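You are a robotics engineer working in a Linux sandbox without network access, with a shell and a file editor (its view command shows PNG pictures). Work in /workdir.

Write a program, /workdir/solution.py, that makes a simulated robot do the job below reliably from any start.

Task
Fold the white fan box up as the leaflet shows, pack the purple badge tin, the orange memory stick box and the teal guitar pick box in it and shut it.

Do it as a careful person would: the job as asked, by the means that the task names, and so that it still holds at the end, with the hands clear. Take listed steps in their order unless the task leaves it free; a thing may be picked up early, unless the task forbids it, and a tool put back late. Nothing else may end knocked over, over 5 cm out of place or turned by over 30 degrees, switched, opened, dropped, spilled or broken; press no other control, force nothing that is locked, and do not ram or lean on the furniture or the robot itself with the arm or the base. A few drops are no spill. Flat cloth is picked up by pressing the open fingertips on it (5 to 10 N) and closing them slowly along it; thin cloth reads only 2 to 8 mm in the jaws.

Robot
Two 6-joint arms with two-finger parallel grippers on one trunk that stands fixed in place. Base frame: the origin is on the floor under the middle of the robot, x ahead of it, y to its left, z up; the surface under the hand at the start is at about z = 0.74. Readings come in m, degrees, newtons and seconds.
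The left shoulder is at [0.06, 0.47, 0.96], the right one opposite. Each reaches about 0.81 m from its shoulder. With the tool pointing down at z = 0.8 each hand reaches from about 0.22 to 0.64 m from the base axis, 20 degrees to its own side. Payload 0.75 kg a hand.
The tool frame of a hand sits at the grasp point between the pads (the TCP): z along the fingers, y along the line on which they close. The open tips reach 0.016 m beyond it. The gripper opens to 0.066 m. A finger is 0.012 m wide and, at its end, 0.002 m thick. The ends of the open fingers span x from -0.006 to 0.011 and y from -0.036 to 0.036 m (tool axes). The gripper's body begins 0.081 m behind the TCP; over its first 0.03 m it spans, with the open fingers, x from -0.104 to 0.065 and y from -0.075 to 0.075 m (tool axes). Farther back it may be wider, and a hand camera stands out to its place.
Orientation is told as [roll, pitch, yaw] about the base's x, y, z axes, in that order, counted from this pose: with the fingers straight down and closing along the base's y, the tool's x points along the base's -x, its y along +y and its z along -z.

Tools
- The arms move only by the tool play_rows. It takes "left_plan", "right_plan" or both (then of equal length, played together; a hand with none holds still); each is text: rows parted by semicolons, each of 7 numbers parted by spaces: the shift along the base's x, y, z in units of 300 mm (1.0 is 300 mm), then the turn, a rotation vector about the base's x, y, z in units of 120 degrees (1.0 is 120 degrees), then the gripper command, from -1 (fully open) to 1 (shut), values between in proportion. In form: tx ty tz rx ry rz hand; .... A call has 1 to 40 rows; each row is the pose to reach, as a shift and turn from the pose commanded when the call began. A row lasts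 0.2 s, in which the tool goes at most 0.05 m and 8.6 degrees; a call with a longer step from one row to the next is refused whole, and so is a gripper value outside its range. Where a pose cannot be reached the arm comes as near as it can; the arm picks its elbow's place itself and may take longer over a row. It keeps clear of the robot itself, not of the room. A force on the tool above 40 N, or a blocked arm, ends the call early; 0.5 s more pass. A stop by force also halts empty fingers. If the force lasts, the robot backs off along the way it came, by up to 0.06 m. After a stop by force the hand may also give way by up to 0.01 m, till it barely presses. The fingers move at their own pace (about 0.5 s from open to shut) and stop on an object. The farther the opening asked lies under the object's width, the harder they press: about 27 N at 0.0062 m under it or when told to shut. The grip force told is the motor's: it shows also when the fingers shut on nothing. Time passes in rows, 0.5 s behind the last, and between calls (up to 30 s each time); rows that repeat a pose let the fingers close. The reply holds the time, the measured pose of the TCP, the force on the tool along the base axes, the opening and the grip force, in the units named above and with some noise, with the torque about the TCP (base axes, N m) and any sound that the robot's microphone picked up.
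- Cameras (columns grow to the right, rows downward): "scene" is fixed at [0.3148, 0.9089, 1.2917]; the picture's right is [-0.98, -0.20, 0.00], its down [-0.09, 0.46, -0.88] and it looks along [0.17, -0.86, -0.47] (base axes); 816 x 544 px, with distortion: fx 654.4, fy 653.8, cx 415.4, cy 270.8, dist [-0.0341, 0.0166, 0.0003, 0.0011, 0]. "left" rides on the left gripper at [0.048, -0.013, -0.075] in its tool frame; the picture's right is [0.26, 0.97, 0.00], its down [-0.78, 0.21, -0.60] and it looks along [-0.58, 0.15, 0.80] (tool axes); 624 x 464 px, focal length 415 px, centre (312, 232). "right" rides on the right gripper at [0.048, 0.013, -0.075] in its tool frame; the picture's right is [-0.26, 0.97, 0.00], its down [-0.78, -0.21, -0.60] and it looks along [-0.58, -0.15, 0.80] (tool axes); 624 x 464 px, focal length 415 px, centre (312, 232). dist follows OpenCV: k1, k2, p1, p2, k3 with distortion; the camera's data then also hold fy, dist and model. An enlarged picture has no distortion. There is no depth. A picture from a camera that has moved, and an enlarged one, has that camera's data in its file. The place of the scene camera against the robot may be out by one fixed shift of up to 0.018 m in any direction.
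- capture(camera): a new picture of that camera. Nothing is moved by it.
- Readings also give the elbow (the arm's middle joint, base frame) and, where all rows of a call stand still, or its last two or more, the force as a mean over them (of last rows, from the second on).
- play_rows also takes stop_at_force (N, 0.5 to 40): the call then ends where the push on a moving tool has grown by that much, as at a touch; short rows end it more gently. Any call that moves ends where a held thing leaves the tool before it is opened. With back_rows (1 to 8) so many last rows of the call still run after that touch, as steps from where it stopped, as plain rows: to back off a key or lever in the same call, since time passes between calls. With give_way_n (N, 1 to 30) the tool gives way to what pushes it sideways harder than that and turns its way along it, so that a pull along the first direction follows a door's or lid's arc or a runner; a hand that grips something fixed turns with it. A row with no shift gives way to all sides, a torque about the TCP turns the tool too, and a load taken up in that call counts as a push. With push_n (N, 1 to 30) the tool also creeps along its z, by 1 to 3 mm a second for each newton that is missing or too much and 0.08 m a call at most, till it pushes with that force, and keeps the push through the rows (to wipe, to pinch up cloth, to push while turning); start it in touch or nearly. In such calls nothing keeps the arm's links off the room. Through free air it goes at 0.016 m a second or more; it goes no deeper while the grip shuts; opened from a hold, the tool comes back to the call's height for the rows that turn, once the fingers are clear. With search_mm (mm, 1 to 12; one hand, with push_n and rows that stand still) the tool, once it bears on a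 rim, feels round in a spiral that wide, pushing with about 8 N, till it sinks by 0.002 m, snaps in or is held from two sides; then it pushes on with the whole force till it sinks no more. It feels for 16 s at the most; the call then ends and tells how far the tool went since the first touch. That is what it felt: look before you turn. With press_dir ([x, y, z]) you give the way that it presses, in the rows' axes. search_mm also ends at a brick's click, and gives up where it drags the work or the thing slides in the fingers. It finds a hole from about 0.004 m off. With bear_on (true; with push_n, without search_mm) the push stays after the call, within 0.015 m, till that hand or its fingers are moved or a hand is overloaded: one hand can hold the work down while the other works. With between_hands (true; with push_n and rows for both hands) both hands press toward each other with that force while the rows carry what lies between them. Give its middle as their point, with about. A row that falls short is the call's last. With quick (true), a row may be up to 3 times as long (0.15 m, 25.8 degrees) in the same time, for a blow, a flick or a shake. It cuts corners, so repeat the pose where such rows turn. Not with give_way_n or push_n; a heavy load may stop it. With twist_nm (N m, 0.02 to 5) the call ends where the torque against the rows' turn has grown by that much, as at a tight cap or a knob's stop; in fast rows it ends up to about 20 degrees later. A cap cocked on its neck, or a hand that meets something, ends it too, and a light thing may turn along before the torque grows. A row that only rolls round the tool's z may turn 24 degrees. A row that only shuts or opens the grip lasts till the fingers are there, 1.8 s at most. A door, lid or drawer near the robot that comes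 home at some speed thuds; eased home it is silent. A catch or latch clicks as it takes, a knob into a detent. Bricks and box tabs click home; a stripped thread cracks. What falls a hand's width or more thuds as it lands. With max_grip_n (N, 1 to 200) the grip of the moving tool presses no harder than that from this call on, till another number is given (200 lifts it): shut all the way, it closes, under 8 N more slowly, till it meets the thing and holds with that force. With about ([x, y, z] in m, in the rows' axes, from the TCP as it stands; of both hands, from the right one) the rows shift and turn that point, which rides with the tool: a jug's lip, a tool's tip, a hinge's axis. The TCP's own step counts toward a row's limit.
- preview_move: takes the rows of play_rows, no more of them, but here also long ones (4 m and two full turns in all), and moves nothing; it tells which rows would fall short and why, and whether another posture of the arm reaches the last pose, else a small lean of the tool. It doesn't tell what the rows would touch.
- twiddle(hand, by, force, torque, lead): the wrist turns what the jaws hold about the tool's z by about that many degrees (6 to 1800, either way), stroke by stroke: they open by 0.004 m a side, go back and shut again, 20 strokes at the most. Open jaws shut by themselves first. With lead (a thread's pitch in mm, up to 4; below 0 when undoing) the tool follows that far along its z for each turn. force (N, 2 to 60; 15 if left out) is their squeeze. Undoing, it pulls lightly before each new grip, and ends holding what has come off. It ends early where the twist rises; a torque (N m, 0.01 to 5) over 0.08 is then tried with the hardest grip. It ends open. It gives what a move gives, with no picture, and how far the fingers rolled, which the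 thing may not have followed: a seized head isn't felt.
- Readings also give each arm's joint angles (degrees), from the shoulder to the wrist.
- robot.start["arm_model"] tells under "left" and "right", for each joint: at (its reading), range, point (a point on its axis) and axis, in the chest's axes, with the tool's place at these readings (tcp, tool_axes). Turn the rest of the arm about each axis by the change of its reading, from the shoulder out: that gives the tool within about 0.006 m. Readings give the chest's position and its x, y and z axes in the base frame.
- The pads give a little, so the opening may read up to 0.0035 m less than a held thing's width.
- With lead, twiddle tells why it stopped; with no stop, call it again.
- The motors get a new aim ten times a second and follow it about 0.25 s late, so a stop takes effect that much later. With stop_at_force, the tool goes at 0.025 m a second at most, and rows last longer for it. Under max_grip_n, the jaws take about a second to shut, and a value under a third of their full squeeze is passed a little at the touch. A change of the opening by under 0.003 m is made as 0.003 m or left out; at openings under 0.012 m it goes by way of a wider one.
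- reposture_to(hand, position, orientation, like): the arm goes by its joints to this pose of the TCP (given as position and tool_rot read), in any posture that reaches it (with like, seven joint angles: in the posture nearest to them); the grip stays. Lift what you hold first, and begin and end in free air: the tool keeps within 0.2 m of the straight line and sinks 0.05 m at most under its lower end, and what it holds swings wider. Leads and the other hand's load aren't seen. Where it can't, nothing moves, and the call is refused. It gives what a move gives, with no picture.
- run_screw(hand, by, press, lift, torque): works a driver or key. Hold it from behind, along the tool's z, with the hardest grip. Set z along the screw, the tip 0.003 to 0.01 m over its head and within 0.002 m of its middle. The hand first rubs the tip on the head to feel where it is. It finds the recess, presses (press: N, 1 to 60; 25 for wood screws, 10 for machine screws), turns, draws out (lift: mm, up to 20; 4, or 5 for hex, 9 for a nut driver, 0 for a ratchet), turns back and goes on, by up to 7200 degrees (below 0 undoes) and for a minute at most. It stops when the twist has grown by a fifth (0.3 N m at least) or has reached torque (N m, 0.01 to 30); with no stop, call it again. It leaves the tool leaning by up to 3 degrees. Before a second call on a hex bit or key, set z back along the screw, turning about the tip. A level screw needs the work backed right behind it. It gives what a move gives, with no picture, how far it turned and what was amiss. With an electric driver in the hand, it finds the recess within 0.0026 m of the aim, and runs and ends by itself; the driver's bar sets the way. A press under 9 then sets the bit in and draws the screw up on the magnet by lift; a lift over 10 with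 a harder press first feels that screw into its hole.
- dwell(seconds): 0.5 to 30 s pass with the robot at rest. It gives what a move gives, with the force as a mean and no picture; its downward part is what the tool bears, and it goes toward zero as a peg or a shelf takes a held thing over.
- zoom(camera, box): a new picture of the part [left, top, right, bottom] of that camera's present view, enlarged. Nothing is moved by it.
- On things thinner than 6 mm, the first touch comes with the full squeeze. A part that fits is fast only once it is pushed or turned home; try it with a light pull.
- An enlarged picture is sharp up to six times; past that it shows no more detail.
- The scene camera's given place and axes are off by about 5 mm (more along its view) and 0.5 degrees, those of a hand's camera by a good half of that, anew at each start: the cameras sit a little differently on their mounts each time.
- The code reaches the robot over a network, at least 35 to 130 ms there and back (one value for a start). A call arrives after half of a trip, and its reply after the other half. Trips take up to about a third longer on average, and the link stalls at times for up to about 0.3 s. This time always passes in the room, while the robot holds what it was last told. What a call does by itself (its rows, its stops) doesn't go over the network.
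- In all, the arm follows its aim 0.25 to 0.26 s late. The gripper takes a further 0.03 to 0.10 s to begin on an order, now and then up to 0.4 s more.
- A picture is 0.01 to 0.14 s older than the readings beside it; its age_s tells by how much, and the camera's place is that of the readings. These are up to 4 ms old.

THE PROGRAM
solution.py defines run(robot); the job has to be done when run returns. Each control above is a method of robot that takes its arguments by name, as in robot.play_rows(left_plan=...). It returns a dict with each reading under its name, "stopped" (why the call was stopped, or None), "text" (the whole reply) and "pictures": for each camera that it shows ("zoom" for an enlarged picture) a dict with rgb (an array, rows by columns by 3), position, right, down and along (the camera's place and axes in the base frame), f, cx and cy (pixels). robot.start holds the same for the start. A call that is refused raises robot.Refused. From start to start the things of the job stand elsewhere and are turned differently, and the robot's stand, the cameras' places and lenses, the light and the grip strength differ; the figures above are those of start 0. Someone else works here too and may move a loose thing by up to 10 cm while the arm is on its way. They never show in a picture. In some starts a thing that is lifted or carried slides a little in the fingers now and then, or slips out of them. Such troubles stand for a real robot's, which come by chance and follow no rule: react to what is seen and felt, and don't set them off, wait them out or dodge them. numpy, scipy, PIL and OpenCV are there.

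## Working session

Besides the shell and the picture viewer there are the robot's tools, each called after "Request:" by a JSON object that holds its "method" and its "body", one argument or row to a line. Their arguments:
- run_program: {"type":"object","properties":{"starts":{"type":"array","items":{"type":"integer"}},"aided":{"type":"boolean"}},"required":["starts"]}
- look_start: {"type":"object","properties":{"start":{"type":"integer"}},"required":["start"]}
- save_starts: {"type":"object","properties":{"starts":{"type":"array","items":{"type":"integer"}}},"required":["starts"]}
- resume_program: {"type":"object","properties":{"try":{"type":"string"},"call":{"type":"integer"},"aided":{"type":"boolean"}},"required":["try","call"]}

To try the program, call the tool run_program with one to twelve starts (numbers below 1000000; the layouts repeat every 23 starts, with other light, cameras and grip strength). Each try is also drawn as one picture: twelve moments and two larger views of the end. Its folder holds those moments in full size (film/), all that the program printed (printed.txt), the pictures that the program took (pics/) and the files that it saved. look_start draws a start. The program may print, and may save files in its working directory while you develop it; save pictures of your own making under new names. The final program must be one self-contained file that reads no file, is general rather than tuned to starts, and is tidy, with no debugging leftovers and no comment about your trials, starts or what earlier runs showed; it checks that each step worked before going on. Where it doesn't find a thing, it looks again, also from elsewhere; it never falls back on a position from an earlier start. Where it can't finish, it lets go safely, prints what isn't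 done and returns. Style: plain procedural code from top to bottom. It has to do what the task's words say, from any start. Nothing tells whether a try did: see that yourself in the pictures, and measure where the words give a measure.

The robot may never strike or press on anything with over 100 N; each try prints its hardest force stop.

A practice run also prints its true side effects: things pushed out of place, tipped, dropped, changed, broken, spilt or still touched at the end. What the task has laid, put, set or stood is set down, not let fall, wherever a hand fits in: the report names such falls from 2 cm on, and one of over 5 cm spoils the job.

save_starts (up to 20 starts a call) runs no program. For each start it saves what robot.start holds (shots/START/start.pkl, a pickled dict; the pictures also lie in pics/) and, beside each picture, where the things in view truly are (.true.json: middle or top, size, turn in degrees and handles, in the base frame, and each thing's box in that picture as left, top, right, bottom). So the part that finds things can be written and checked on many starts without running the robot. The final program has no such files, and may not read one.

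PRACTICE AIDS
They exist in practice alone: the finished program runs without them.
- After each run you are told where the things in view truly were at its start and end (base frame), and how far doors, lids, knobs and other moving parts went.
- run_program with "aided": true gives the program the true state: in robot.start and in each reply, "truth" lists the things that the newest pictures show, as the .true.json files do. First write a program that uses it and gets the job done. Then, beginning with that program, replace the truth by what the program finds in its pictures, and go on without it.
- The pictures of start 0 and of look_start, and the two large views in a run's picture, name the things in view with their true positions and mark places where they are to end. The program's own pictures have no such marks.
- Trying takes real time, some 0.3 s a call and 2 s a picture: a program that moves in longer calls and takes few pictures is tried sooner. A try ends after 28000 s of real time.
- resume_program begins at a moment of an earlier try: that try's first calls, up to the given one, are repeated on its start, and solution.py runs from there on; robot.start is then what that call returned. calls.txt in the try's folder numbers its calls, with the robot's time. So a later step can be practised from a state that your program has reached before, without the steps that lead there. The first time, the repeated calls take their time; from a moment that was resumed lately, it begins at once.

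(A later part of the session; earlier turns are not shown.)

```bash
cd /workdir; cat src/b_card.py
```

```text
# ---------------------------------------------------------------- the box as a model
# Box frame: origin on the table under the middle of the floor panel, u to the box's right,
# v towards the lid, z up. Outlines are those of the flat blank, in mm.
THICK = 0.003


def make_panels():
    """name: (parent, hinge point, hinge axis, outline, indices of the outline's creased sides)"""
    def both(points):
        return points + [(-u, v) for u, v in points[::-1]]
    panels = {
        'floor': (None, (0, 0), (1, 0), both([(86.5, -69), (86.5, 69)]), (0, 1, 2, 3)),
        'front': ('floor', (0, -69), (-1, 0), both([(86.9, -114), (86.9, -69)]), (1, 3)),
        'top': ('front', (0, -114), (-1, 0), both([(83.9, -121), (83.9, -114)]), (1, 3)),
        'inner': ('top', (0, -121), (-1, 0), both([(81, -164.3), (83.9, -121)]), (1,)),
        'back': ('floor', (0, 69), (1, 0), both([(86.9, 69), (86.9, 114.2)]), (1, 3)),
        'lid': ('back', (0, 114.2), (1, 0), both([(82.8, 114.2), (82.8, 242.3)]), (0, 1, 2, 3)),
        'tuck': ('lid', (0, 242.3), (1, 0), both([(77.4, 242.3), (65.7, 278.7)]), (3,))}
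    side = [(86.5, -66.4), (131.7, -66.4), (131.7, 66.4), (86.5, 66.4)]
    front_ear = [(89.5, -124.6), (119.8, -124.6), (129.8, -104.2), (129.8, -65.8), (89.5, -65.8)]
    back_ear = [(89.5, 118.1), (119.8, 118.1), (129.8, 98), (129.8, 65.8), (89.5, 65.8)]
    tab = [(30, -164.3), (32, -167.3), (63, -167.3), (65, -164.3)]
    wing = [(82.8, 119.9), (91.8, 122.4), (103.8, 133.2), (119.2, 159.7), (119.2, 221), (82.8, 235.1)]
    for name, s in (('L', -1), ('R', 1)):
        panels['side' + name] = ('floor', (s * 86.5, 0), (0, -s), [(s * u, v) for u, v in side], (0, 2, 3))
        panels['front_ear' + name] = ('side' + name, (0, -65.8), (-1, 0), [(s * u, v) for u, v in front_ear], (3,))
        panels['back_ear' + name] = ('side' + name, (0, 65.8), (1, 0), [(s * u, v) for u, v in back_ear], (3,))
        panels['wing' + name] = ('lid', (s * 82.3, 0), (0, -s), [(s * u, v) for u, v in wing], (5,))
        panels['tab' + name] = ('inner', (0, -164.3), (-1, 0), [(s * u, v) for u, v in tab], (3,))
    return panels


PANELS = make_panels()


def panel_poses(angles):
    """Pose of every panel (flat coordinates to box frame) for these crease angles."""
    out = {}
    for name, (parent, point, axis, _, _) in PANELS.items():
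        p = np.r_[np.array(point) / 1000, THICK / 2]
        R = rot(np.r_[axis, 0], angles.get(name, 0.0))
        out[name] = (out[parent] if parent else np.eye(4)) @ pose(p - R @ p, R)
    return out


def prism(outline):
    """Half-spaces (n, c) with n.x <= c of a panel: its cut sides, then its upper and lower face."""
    a = np.array(outline, float) / 1000
    e = np.roll(a, -1, 0) - a
    n = np.column_stack([e[:, 1], -e[:, 0]]) / np.linalg.norm(e, axis=1)[:, None]
    n *= np.sign(((a - a.mean(0)) * n).sum(1))[:, None]
    return (np.vstack([np.column_stack([n, 0 * n[:, 0]]), UP, -UP]), np.r_[(n * a).sum(1), THICK, 0.0])


def cast(eye, rays, normals, offsets):
    """Where rays enter a convex body: distance (inf for a miss) and index of the face."""
    along = rays @ normals.T
    with np.errstate(divide='ignore', invalid='ignore'):
        t = (offsets - normals @ eye) / along
    enter = np.where(along < 0, t, -np.inf)
    near, far = enter.max(1), np.where(along > 0, t, np.inf).min(1)
    return np.where((near < far) & (near > 0), near, np.inf), enter.argmax(1)


def finger_points(gap, s):
    """Corners of one finger in the tool frame; s is the side it is on."""
    rings = ((.016, .0065, 0, .002), (-.034, .025, .004, .024), (-.049, .030, .006, .028), (-.085, .022, .007, .028))
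    return np.array([(x * w + .0025 - .002 * s, s * (gap / 2 + y), z) for z, w, y0, y1 in rings for x in (-1, 1) for y in (y0, y1)])


def camera_pose(pic):
    return pose(pic['position'], exp(log(np.column_stack([pic['right'], pic['down'], pic['along']]))))


def project(pic, C, X):
    """Pixels and depths of points X for a camera at pose C."""
    q = (X - C[:3, 3]) @ C[:3, :3]
    z = np.maximum(q[:, 2], 1e-4)
    return np.column_stack([q[:, 0] / z * pic['f'] + pic['cx'], q[:, 1] / z * pic['f'] + pic['cy']]), q[:, 2]


def pixel_rays(pic, C, px):
    return np.column_stack([(px[:, 0] - pic['cx']) / pic['f'], (px[:, 1] - pic['cy']) / pic['f'], np.ones(len(px))]) @ C[:3, :3].T


def edge_samples(spacing=.004):
    """Points along the panels' rims on both faces: panel, point, direction, side index, face height."""
    out = []
    for i, (_, _, _, outline, _) in enumerate(PANELS.values()):
        a = np.array(outline, float) / 1000
        for k in range(len(a)):
            e = a[(k + 1) % len(a)] - a[k]
            n = max(1, int(np.linalg.norm(e) / spacing))
            for t in (np.arange(n) + .5) / n:
                out += [np.r_[i, a[k] + e * t, z, e / np.linalg.norm(e), 0, k] for z in (0, THICK)]
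    return np.array(out)


def what_is_seen(poses, eye, rays):
    """For each ray the depth, the panel hit (-1: none) and whether it is hit on a cut side."""
    depth, panel, cut = np.full(len(rays), np.inf), np.full(len(rays), -1), np.zeros(len(rays), bool)
    for i, (name, (_, _, _, outline, creases)) in enumerate(PANELS.items()):
        T = poses[name]
        t, face = cast(T[:3, :3].T @ (eye - T[:3, 3]), rays @ T[:3, :3], *prism(outline))
        nearer = t < depth
        depth[nearer], panel[nearer] = t[nearer], i
        cut[nearer] = ((face < len(outline)) & ~np.isin(face, creases))[nearer]
    return depth, panel, cut


def visible_edges(pic, C, angles, samples):
    """The model's rim points that show as card against a cut edge (kind 0) or against the table (kind 1)."""
    poses = panel_poses(angles)
    T = np.array(list(poses.values()))[samples[:, 0].astype(int)]
    X = np.einsum('nij,nj->ni', T[:, :3, :3], samples[:, 1:4]) + T[:, :3, 3]
    px, z = project(pic, C, X)
    tangent = project(pic, C, X + 1e-4 * np.einsum('nij,nj->ni', T[:, :3, :3], samples[:, 4:7]))[0] - px
    normal = tangent[:, ::-1] * [1, -1] / (np.linalg.norm(tangent, axis=1)[:, None] + 1e-12)
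    h, w = pic['rgb'].shape[:2]
    keep = (z > .02) & (px[:, 0] > 3) & (px[:, 0] < w - 4) & (px[:, 1] > 3) & (px[:, 1] < h - 4)
    samples, X, px, z, normal = samples[keep], X[keep], px[keep], z[keep], normal[keep]
    da, pa, ca = what_is_seen(poses, C[:3, 3], pixel_rays(pic, C, px + 1.3 * normal))
    db, pb, cb = what_is_seen(poses, C[:3, 3], pixel_rays(pic, C, px - 1.3 * normal))
    white_a, white_b = (pa >= 0) & ~ca, (pb >= 0) & ~cb
    own = ((pa == samples[:, 0]) | (pb == samples[:, 0])) & (np.minimum(da, db) > z - .004)
    edge = what_is_seen(poses, C[:3, 3], pixel_rays(pic, C, px))[0] > z - .0012
    keep = own & edge & (white_a != white_b)
    normal[white_a] *= -1
    kind = np.where(ca | cb, 0, 1)
    return samples[keep], normal[keep], kind[keep]


def channels(pic):
    """Log brightness, greenness and brownness of a picture, kept with it."""
    if 'channels' not in pic:
        rgb = cv2.GaussianBlur(pic['rgb'].astype(np.float32), (0, 0), .7)
        pic['channels'] = np.log(rgb.mean(2) + 25), *(np.log(rgb + 12) @ np.float32(w) for w in ([-.5, 1, -.5], [1, 0, -1]))
    return pic['channels']


def profiles(image, px, normal, reach):
    s = np.arange(-reach, reach + .01, .5)
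    at = (px[:, None] + s[None, :, None] * normal[:, None]).astype(np.float32)
    return cv2.remap(image, at[..., 0], at[..., 1], cv2.INTER_LINEAR, borderMode=cv2.BORDER_REPLICATE), s


def edge_response(pic, px, normal, kind, reach):
    """How much each place along the normals looks like the expected edge (0 to about 1)."""
    (l, s), (g, _), (b, _), (hidden, _) = (profiles(image, px, normal, reach + 2) for image in (*channels(pic), pic['hidden']))
    dark, greener, browner = l[:, :-8] - l[:, 8:], g[:, 8:] - g[:, :-8], b[:, 8:] - b[:, :-8]
    l_step, g_step, b_step = (c[:, 5:-3] - c[:, 3:-5] for c in (l, g, b))
    fine = np.where(kind[:, None] == 0, np.maximum(-l_step, 1.5 * b_step), 2.5 * g_step - .5 * l_step)
    strength = np.where(kind[:, None] == 0, np.maximum(dark / .7, (browner - .05) / .25), np.maximum(greener / .13, (dark - .5) / .7))
    strength = np.clip(strength, 0, 1) * (hidden[:, 4:-4] < .01) * np.clip((.125 - g[:, :-8]) / .06, 0, 1)
    return strength, fine, s[4:-4]


def find_edges(pic, px, normal, kind, reach):
    """Offset along each normal of the best edge nearby, and its strength."""
    strength, fine, s = edge_response(pic, px, normal, kind, reach)
    peak = np.zeros(fine.shape, bool)
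    peak[:, 1:-1] = (fine[:, 1:-1] >= fine[:, :-2]) & (fine[:, 1:-1] > fine[:, 2:])
    score = strength * peak * np.exp(-.5 * (s / (.8 * reach)) ** 2) * np.sqrt(np.clip(fine / .3, 0, 1))
    k = np.clip(score.argmax(1), 1, len(s) - 2)
    i = np.arange(len(k))
    a, b, c = fine[i, k - 1], fine[i, k], fine[i, k + 1]
    return s[k] + .25 * np.clip((a - c) / np.minimum(a - 2 * b + c, -1e-6), -1, 1), strength[i, k] * (score[i, k] > .05)


def model_points(samples, angles):
    T = np.array(list(panel_poses(angles).values()))[samples[:, 0].astype(int)]
    return np.einsum('nij,nj->ni', T[:, :3, :3], samples[:, 1:4]) + T[:, :3, 3]


# ---------------------------------------------------------------- fitting the model to pictures

BOX = {'pose': None, 'angles': dict.fromkeys(PANELS, 0.0)}
SAMPLES = edge_samples()
SLACK = np.array([.0007] * 3 + [.0025] * 3)  # how far a single picture's camera may be from where it is reckoned
SEEN = {'scene': np.zeros(6), 'left': np.zeros(6), 'right': np.zeros(6)}


def shifted(x):
    return pose(x[:3], exp(x[3:]))


def hide_body(mask, pic, C, points):
    """Mark the convex hull of these points, as far as it lies ahead of the camera."""
    local = apply(inv(C), points)
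    ahead, behind = local[local[:, 2] > .01], local[local[:, 2] <= .01]
    if len(ahead) and len(behind):
        t = (ahead[:, None, 2] - .01) / (ahead[:, None, 2] - behind[None, :, 2])
        ahead = np.vstack([ahead, (ahead[:, None] + t[..., None] * (behind[None] - ahead[:, None])).reshape(-1, 3)])
    if len(ahead) > 2:
        cv2.fillConvexPoly(mask, cv2.convexHull(project(pic, np.eye(4), ahead)[0].astype(np.int32)), 1)


def corners(x, y, z):
    return np.array([(a, b, c) for a in x for b in y for c in z], float)


def arm_bodies(h, q, gap):
    """The arm as clouds of points whose hulls cover it: two fingers, then the rest."""
    T, _, points = chain(h, q)
    hand = [finger_points(gap, -1), finger_points(gap, 1), corners((-.03, .03), (-.075, .075), (-.11, -.081)),
            corners((.03, .067), (-.027, .027), (-.105, -.07)), corners((-.106, 0), (-.025, .025), (-.15, -.1)),
            corners((-.035, .035), (-.03, .03), (-.22, -.1))]
    cube = corners(*[(-.03, .03)] * 3)
    return [apply(T, b) for b in hand] + [np.vstack([points[a] + cube, points[b] + cube]) for a, b in ((4, 2), (2, 0))]


def view_pose(view, offset=None, mount=None):
    """Where the camera of a picture truly was."""
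    cam = view['camera']
    mount = SEEN[cam] if mount is None else mount
    if cam == 'scene':
        return camera_pose(view) @ shifted(mount)
    return fk(cam, view['q'] + (ARM[cam]['offset'] if offset is None else offset)) @ view['mount'] @ shifted(mount)


def as_view(pic, cam):
    """A picture with what is needed to place it, and with the robot's own parts marked."""
    view = dict(pic, camera=cam, trim=np.eye(4), slack=1)
    if cam != 'scene':
        view['q'] = read_joints(cam)
        view['mount'] = inv(fk(cam, view['q'])) @ camera_pose(pic)
    C, mask = view_pose(view), np.zeros(pic['rgb'].shape[:2], np.uint8)
    for h in HANDS:
        for body in arm_bodies(h, joints(h), opening(h))[:2 if h == cam else None] + [apply(tool(h), p) for p in ARM[h]['load']]:
            hide_body(mask, view, C, body)
    black = (cv2.GaussianBlur(pic['rgb'].max(2), (0, 0), 1) < 70).astype(np.uint8)
    black = cv2.morphologyEx(black, cv2.MORPH_OPEN, np.ones((17, 17), np.uint8)) & cv2.dilate(mask, np.ones((61, 61), np.uint8))
    view['hidden'] = cv2.dilate(mask | black, np.ones((13, 13), np.uint8)).astype(np.float32)
    keep_view(view)  # DEV
    return view


def look(cam):
    return as_view(STATE['robot'].capture(camera=cam)['pictures'][cam], cam)


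def look_from_afar(centre, radius):
    """An enlarged picture of the scene camera around a point."""
    pic = STATE['scene']
    (at,), (depth,) = project(pic, camera_pose(pic) @ shifted(SEEN['scene']), np.array([centre]))
    size = np.array(pic['rgb'].shape[1::-1])
    half = np.minimum(np.array([1, size[1] / size[0]]) * max(radius / depth * pic['f'], size[0] / 12), size / 2)
    at = np.clip(at, half, size - half)
    box = [int(x) for x in np.r_[at - half, at + half]]
    return as_view(STATE['robot'].zoom(camera='scene', box=box)['pictures']['zoom'], 'scene')


def borne_by(creases):
    """Which of the rim points move with these creases."""
    moving = set(creases)
    for name, (parent, *_) in PANELS.items():
        if parent in moving:
            moving.add(name)
    return np.array([name in moving for name in PANELS])[SAMPLES[:, 0].astype(int)]


def fit(views, spread, reaches, leave_out=()):
    """Fit the box to the edges in these pictures. spread names what may change, and by about how much:
    'box' (6 numbers), creases (degrees), a camera's mount or an arm's joint offsets. Returns the share of
    the expected edge points that was found, and how many were expected."""
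    blocks, sigma = {}, []
    for key, s in list(spread.items()) + [(i, SLACK * view['slack']) for i, view in enumerate(views)]:
        s = np.atleast_1d(s)
        blocks[key] = np.arange(len(sigma), len(sigma) + len(s))
        sigma += list(s)
    sigma = np.array(sigma, float)
    x = np.zeros(len(sigma))

    def part(x, key, size=6):
        return x[blocks[key]] if key in blocks else np.zeros(size)

    def angles_of(x):
        return {name: BOX['angles'].get(name, 0.0) + part(x, name, 1)[0] for name in PANELS}

    def eye(x, i):
        cam = views[i]['camera']
        offset = None if cam == 'scene' else ARM[cam]['offset'] + part(x, cam + ' joints')
        C = view_pose(views[i], offset, SEEN[cam] + part(x, cam))
        return inv(BOX['pose'] @ shifted(part(x, 'box'))) @ C @ views[i]['trim'] @ shifted(part(x, i))

    creases = [k for k in blocks if k in PANELS]
    for reach in reaches:
        H, g = np.eye(len(x)), -x / sigma
        found = wanted = 0
        angles = angles_of(x)
        for i, view in enumerate(views):
            C = eye(x, i)
            samples, normal, kind = visible_edges(view, C, angles, SAMPLES[~borne_by(leave_out)])
            X = model_points(samples, angles)
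            px, depth = project(view, C, X)
            free = view['hidden'][px[:, 1].astype(int), px[:, 0].astype(int)] == 0
            if free.sum() < 3:
                continue
            samples, normal, kind, X, px, depth = (a[free] for a in (samples, normal, kind, X, px, depth))
            per_mm = view['f'] / depth / 1000
            span = np.clip(reach * np.median(per_mm), 2.5, 130)
            d, strength = find_edges(view, px, normal, kind, np.round(span))
            wanted += len(samples)
            found += ((strength > .4) & (np.abs(d) < np.maximum(1.5, per_mm))).sum()
            J = np.zeros((len(d), len(x)))
            for key in [k for k in ('box', view['camera'], view['camera'] + ' joints', i) if k in blocks] + creases:
                for j in blocks[key]:
                    y = x.copy()
                    y[j] += sigma[j] * 1e-3
                    moved = project(view, C, model_points(samples, angles_of(y))) if key in PANELS else project(view, eye(y, i), X)
                    J[:, j] = ((moved[0] - px) * normal).sum(1) * 1e3
            weight = (strength > .4) / (1 + (4 * d / span) ** 2) / (span / 2) ** 2
            H += J.T @ (J * weight[:, None])
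            g += J.T @ (weight * d)
        x += sigma * np.linalg.solve(H, g)
    BOX['angles'] = angles_of(x)
    BOX['pose'] = BOX['pose'] @ shifted(part(x, 'box'))
    for cam in SEEN:
        SEEN[cam] = SEEN[cam] + part(x, cam)
    for h in HANDS:
        ARM[h]['offset'] = ARM[h]['offset'] + part(x, h + ' joints')
        ARM[h]['q'] = ARM[h]['q'] + part(x, h + ' joints')
    for i, view in enumerate(views):
        view['trim'] = view['trim'] @ shifted(part(x, i))
    return found / max(wanted, 1), wanted


def agreement(views, angles, samples):
    """How well the pictures bear out the edges of these rim points: each one found counts for, each one missed against."""
    total = 0.0
    for view in views:
        C = inv(BOX['pose']) @ view_pose(view) @ view['trim']
        seen, normal, kind = visible_edges(view, C, angles, samples)
        px, depth = project(view, C, model_points(seen, angles))
        free = view['hidden'][px[:, 1].astype(int), px[:, 0].astype(int)] == 0
        if free.any():
            reach = np.round(max(.002 * view['f'] / np.median(depth), 2.5))
            d, strength = find_edges(view, px[free], normal[free], kind[free], reach)
            total += (np.minimum(strength / .6, 1) * (1 - .5 * (d / reach) ** 2) - .25).sum()
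    return total


def sweep(views, name, low, high):
    """Set a crease to the angle between low and high that fits the pictures best. Returns how well it fits."""
    angles = np.arange(low, high + 1, 2.5)
    scores = [agreement(views, {**BOX['angles'], name: a}, SAMPLES[borne_by([name])]) for a in angles]
    BOX['angles'][name] = angles[np.argmax(scores)]
    return max(scores)


def likeliest(views, options):
    """Set the creases to those of several sets of angles that fit the pictures best."""
    scores = [agreement(views, {**BOX['angles'], **angles}, SAMPLES[borne_by(angles)]) for angles in options]
    BOX['angles'].update(options[np.argmax(scores)])
    compare('  lk %.0f first %.0f' % (max(scores), scores[0]), options[0])  # DEV


def search(view, reach, turn):
    """Move the model, by up to this far and this many degrees, to where it best covers white card with green table around."""
    rgb = cv2.blur(np.log(view['rgb'].astype(np.float32) + 12), (3, 3))
    green = np.clip((rgb @ np.float32([-.5, 1, -.5]) - .04) / .04, 0, 1)
    grey = (1 - green) * (np.ptp(rgb, axis=2) < .36) * (rgb[..., 1] > np.log(70))
    card = grey * np.where(rgb[..., 1] > np.median(rgb[..., 1][green > .5]) - .1, 1, .6)
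    looks = np.pad(np.where(view['hidden'] > 0, .7, [card, .7 * (1 - card) + .3 * green]), ((0, 0), (1, 1), (1, 1)), constant_values=.7)
    C = inv(BOX['pose']) @ view_pose(view)
    grid = np.mgrid[-.2:.2:.012, -.22:.34:.012, :1].reshape(3, -1).T
    poses = panel_poses(BOX['angles'])
    inside = np.vstack([apply(poses[name], grid[(grid @ prism(p[3])[0][:-2].T < prism(p[3])[1][:-2]).all(1)]) for name, p in PANELS.items()])
    covered = what_is_seen(poses, C[:3, 3], grid - C[:3, 3])[1] >= 0
    around = grid[~covered & (np.linalg.norm(grid[:, None] - grid[covered][None], axis=2).min(1) < .03)]
    points, which = np.vstack([inside[::3], around]), np.r_[np.zeros(len(inside[::3]), int), np.ones(len(around), int)]
    steps = np.arange(-reach, reach, .01)
    shifts = np.array([(x, y, 0) for x in steps for y in steps])
    best = -1, None
    for yaw in np.arange(-turn, turn + 1, 4):
        px = project(view, C, (shifts[:, None] + points @ rot(UP, yaw).T).reshape(-1, 3))[0]
        px = np.clip(px + 1.5, 0, np.array(looks.shape[:0:-1]) - 1).astype(int).reshape(len(shifts), -1, 2)
        score = cv2.GaussianBlur(looks[which, px[..., 1], px[..., 0]].mean(1).reshape(len(steps), -1), (0, 0), .8)
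        if score.max() > best[0]:
            best = score.max(), pose(shifts[score.argmax()], rot(UP, yaw))
    BOX['pose'] = BOX['pose'] @ best[1]
    return best[0]
```

```bash
cd /workdir; cat src/c_cal.py
```

```text
# ---------------------------------------------------------------- looking

ON_TABLE = np.array([1, 1, .01, .002, .002, 6])
MOUNT_DOUBT = [.003] * 3 + [.005] * 3


def place(x, y, yaw):
    return pose([x, y, TABLE - .0005], rot(UP, yaw))


def park(h):
    travel(h, postures(h, pose([.3, .35 if h == 'left' else -.35, 1.05], DOWN))[0], OPEN)


def viewing_posture(h, target, distance, tilt, towards, spin):
    """Joint angles with which the hand's camera looks at a point from this far, tilted towards a heading."""
    R = rot([-sin(towards), cos(towards), 0], -tilt) @ rot(UP, spin) @ DOWN
    ray = unit([-.45, .1 if h == 'left' else -.1, .9])
    T = pose(target - R @ (np.array([.048, 0, -.075]) + ray * distance), R)
    if T[2, 3] < TABLE + .09 or (R @ ray)[2] > -.6:
        return None
    return next((q for q in postures(h, T) if q[4] > 0 and abs(q[3]) < 80 and joint_room(h, q) > 5), None)


def overview(h, target, distance=.27, aside=0):
    """A picture of the hand's camera from above a point, taken with its wrist turned as little as possible, or by aside."""
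    for tilt in (0, 15, 30, 45):
        options = [viewing_posture(h, target, distance, tilt, heading(target - shoulder(h)), spin) for spin in range(0, 360, 15)]
        options = [q for q in options if q is not None]
        if options:
            travel(h, min(options, key=lambda q: np.abs(q - ARM[h]['q'] - [0, 0, 0, 0, 0, aside]).sum()), OPEN)
            return look(h)
    raise Stuck('the %s camera gets no view' % h)


def find_blank():
    """Search the table for the flat blank: with the scene camera, and failing that with the left hand's."""
    for spot in (None, (.42, .2), (.42, .4), (.42, 0)):
        BOX.update(pose=place(*(spot or (.42, .2)), 0), angles=dict.fromkeys(PANELS, 0.0))
        view = look_from_afar(BOX['pose'][:3, 3], .55) if spot is None else overview('left', BOX['pose'][:3, 3], .42)
        view['slack'] = 12
        score = search(view, .27, 180)
        share = fit([view], {'box': ON_TABLE * .01}, (20, 14, 10, 6, 4, 2, 1.5))[0]
        print('blank', spot, score, share)  # DEV
        if score > .76 and share > .6:
            return
    raise Stuck('the flat box was not found')


def calibration_postures(h, area, count):
    """Very different postures in which the hand's camera sees this stretch of the blank."""
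    rng = np.random.default_rng(1)
    options = [viewing_posture(h, apply(BOX['pose'], [rng.uniform(-.06, .06), rng.uniform(*area), 0]), rng.uniform(.22, .36),
                               rng.uniform(0, 45), rng.uniform(0, 360), rng.uniform(0, 360)) for _ in range(600)]
    options = [q for q in options if q is not None]
    if len(options) < count:
        raise Stuck('the %s camera gets no view' % h)
    chosen = [min(options, key=lambda q: np.abs(q - ARM[h]['q']).sum())]
    while len(chosen) < count:
        chosen.append(max(options, key=lambda q: min(np.linalg.norm((q - c) * [2, 1, 1, 1.5, 1.5, .7]) for c in chosen)))
    return chosen


def calibrate(h, area, count=8):
    """Look at the card from several postures and work out the arm's joint offsets and its camera's place.
    The left arm's first joint is taken as true; the right arm is fitted to the box as the left has seen it."""
    chosen, believed, views = calibration_postures(h, area, count), BOX['pose'], []
    while chosen:
        travel(h, chosen.pop(int(np.argmin([np.abs(q - ARM[h]['q']).max() for q in chosen]))), OPEN, .08)
        views.append(look(h))
    doubt = np.array([.01 if h == 'left' else 1.5, .8, .8, 2.5, 1.5, 2])
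    rng = np.random.default_rng(0)
    for attempt in range(12):
        offset = rng.normal(size=6) * doubt * (attempt > 0)
        ARM[h].update(q=ARM[h]['q'] - ARM[h]['offset'] + offset, offset=offset)
        SEEN[h], BOX['pose'] = np.zeros(6), believed
        fit([dict(view) for view in views], {'box': ON_TABLE * (.02 if h == 'left' else .004), h + ' joints': 1.5 * doubt},
            (70, 60, 50, 40, 30, 22, 16, 12, 8))
        share, _ = fit([dict(view) for view in views], {'box': ON_TABLE * .005, h + ' joints': doubt, h: MOUNT_DOUBT}, (8, 5, 3, 2, 1.5, 1, 1))
        print(h, '%.2f' % share, ARM[h]['offset'], SEEN[h] * 1000)  # DEV
        if share > .62 - .01 * attempt:
            return
    BOX['pose'] = believed
    raise Moved


def calibrate_scene():
    """Work out how the scene camera sits, from the blank whose place is known."""
    known = BOX['pose']
    view = look_from_afar(apply(known, [0, .05, 0]), .32)
    search(view, .07, 4)
    SEEN['scene'] = np.r_[camera_pose(view)[:3, :3].T @ (known[:3, 3] - BOX['pose'][:3, 3]), 0, 0, 0]
    BOX['pose'] = known
    share, _ = fit([view], {'scene': [.03] * 3 + [.01] * 3}, (20, 14, 10, 6, 4, 2, 1.5, 1))  # DEV+
    print('scene %.2f' % share, SEEN['scene'] * 1000)  # DEV


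def match(views, searched, turn, leave_out):
    """Fit the box's place to the pictures, if need be after searching one of them, without changing the model.
    Returns the share of the edges found, the model and the trimmed pictures."""
    before, views = dict(BOX), [dict(view) for view in views]
    if searched is not None:
        search(views[searched], .14, turn)
    fit(views, {'box': ON_TABLE * .008}, (14, 10, 6), leave_out)
    share, expected = fit(views, {'box': ON_TABLE * .004, **bent_creases(leave_out)}, (5, 4, 2.5, 1.5), leave_out)
    after = dict(BOX)
    BOX.update(before)
    return share * min(expected / 60, 1), after, views


def bent_creases(but):
    return {name: 1.5 for name, angle in BOX['angles'].items() if angle and name not in but}


def sight(target, leave_out, aside):
    """Find the box's place with the left hand's camera and the scene camera. Returns their pictures."""
    misses = 0
    for _ in range(6):
        centre = apply(BOX['pose'], target)
        views = [dict(overview('left', centre, .27 + .04 * misses, aside + 70 * (misses > 1)), slack=2),
                 dict(look_from_afar(centre, .36 if misses else .24), slack=5)]
        for view in views:
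            channels(view)
        matches = [match(views, None, 0, leave_out)]
        if matches[0][0] < .72 or apart(matches[0][1]['pose'], BOX['pose'])[0] > .006:
            matches += [match(views, i, 180 if misses else 48, leave_out) for i in (0, 1)]
        share, model, views = max(matches, key=lambda m: m[0])
        print('  mt', *['%.2f/%.0f' % (m[0], 1000 * apart(m[1]['pose'], BOX['pose'])[0]) for m in matches], end='')  # DEV
        if share > .5:
            BOX.update(model)
            if np.linalg.norm(apply(BOX['pose'], target) - centre) < .04:
                return views
        else:
            print(' LOST')  # DEV
            misses += 1
    raise Stuck('the box was lost from sight')


def survey(guesses=(), u=0.0, v=0.0):
    """Look at the box around u, v and bring the model up to date. guesses lists the creases that may have changed, each with
    its least and greatest angle. One that is not found there is sought more widely, from another side too."""
    names, views = [name for name, _, _ in guesses], []
    for aside, wider in ((0, 0), (70, 25)):
        views += sight([u, v, .02], names, aside)
        scores = [sweep(views, name, low - wider, high + wider / 2) for name, low, high in guesses]
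        if min(scores, default=99) > 10:
            break
    share, _ = fit(views, {'box': ON_TABLE * .002, **bent_creases(names), **dict.fromkeys(names, 3)}, (3, 2, 1.5, 1))  # DEV+
    BOX['last survey'] = [(name, BOX['angles'][name] - 20, BOX['angles'][name] + 20) for name in names], u, v
    compare(' sv %.2f %s' % (share, np.round(scores)), names)  # DEV
    return views


def refresh(h, least=.45):
    """Take the box's place from the hand's camera, close up."""
    before = BOX['pose']
    share, expected = fit([look(h)], {'box': ON_TABLE * .004}, (8, 5, 3, 2, 1))
    print('r%.2f/%.0f' % (share, 1000 * apart(before, BOX['pose'])[0]), end=' ')  # DEV
    if share < least and expected > 25:
        BOX['pose'] = before
        if not BOX.get('confirmed'):
            raise Moved
```

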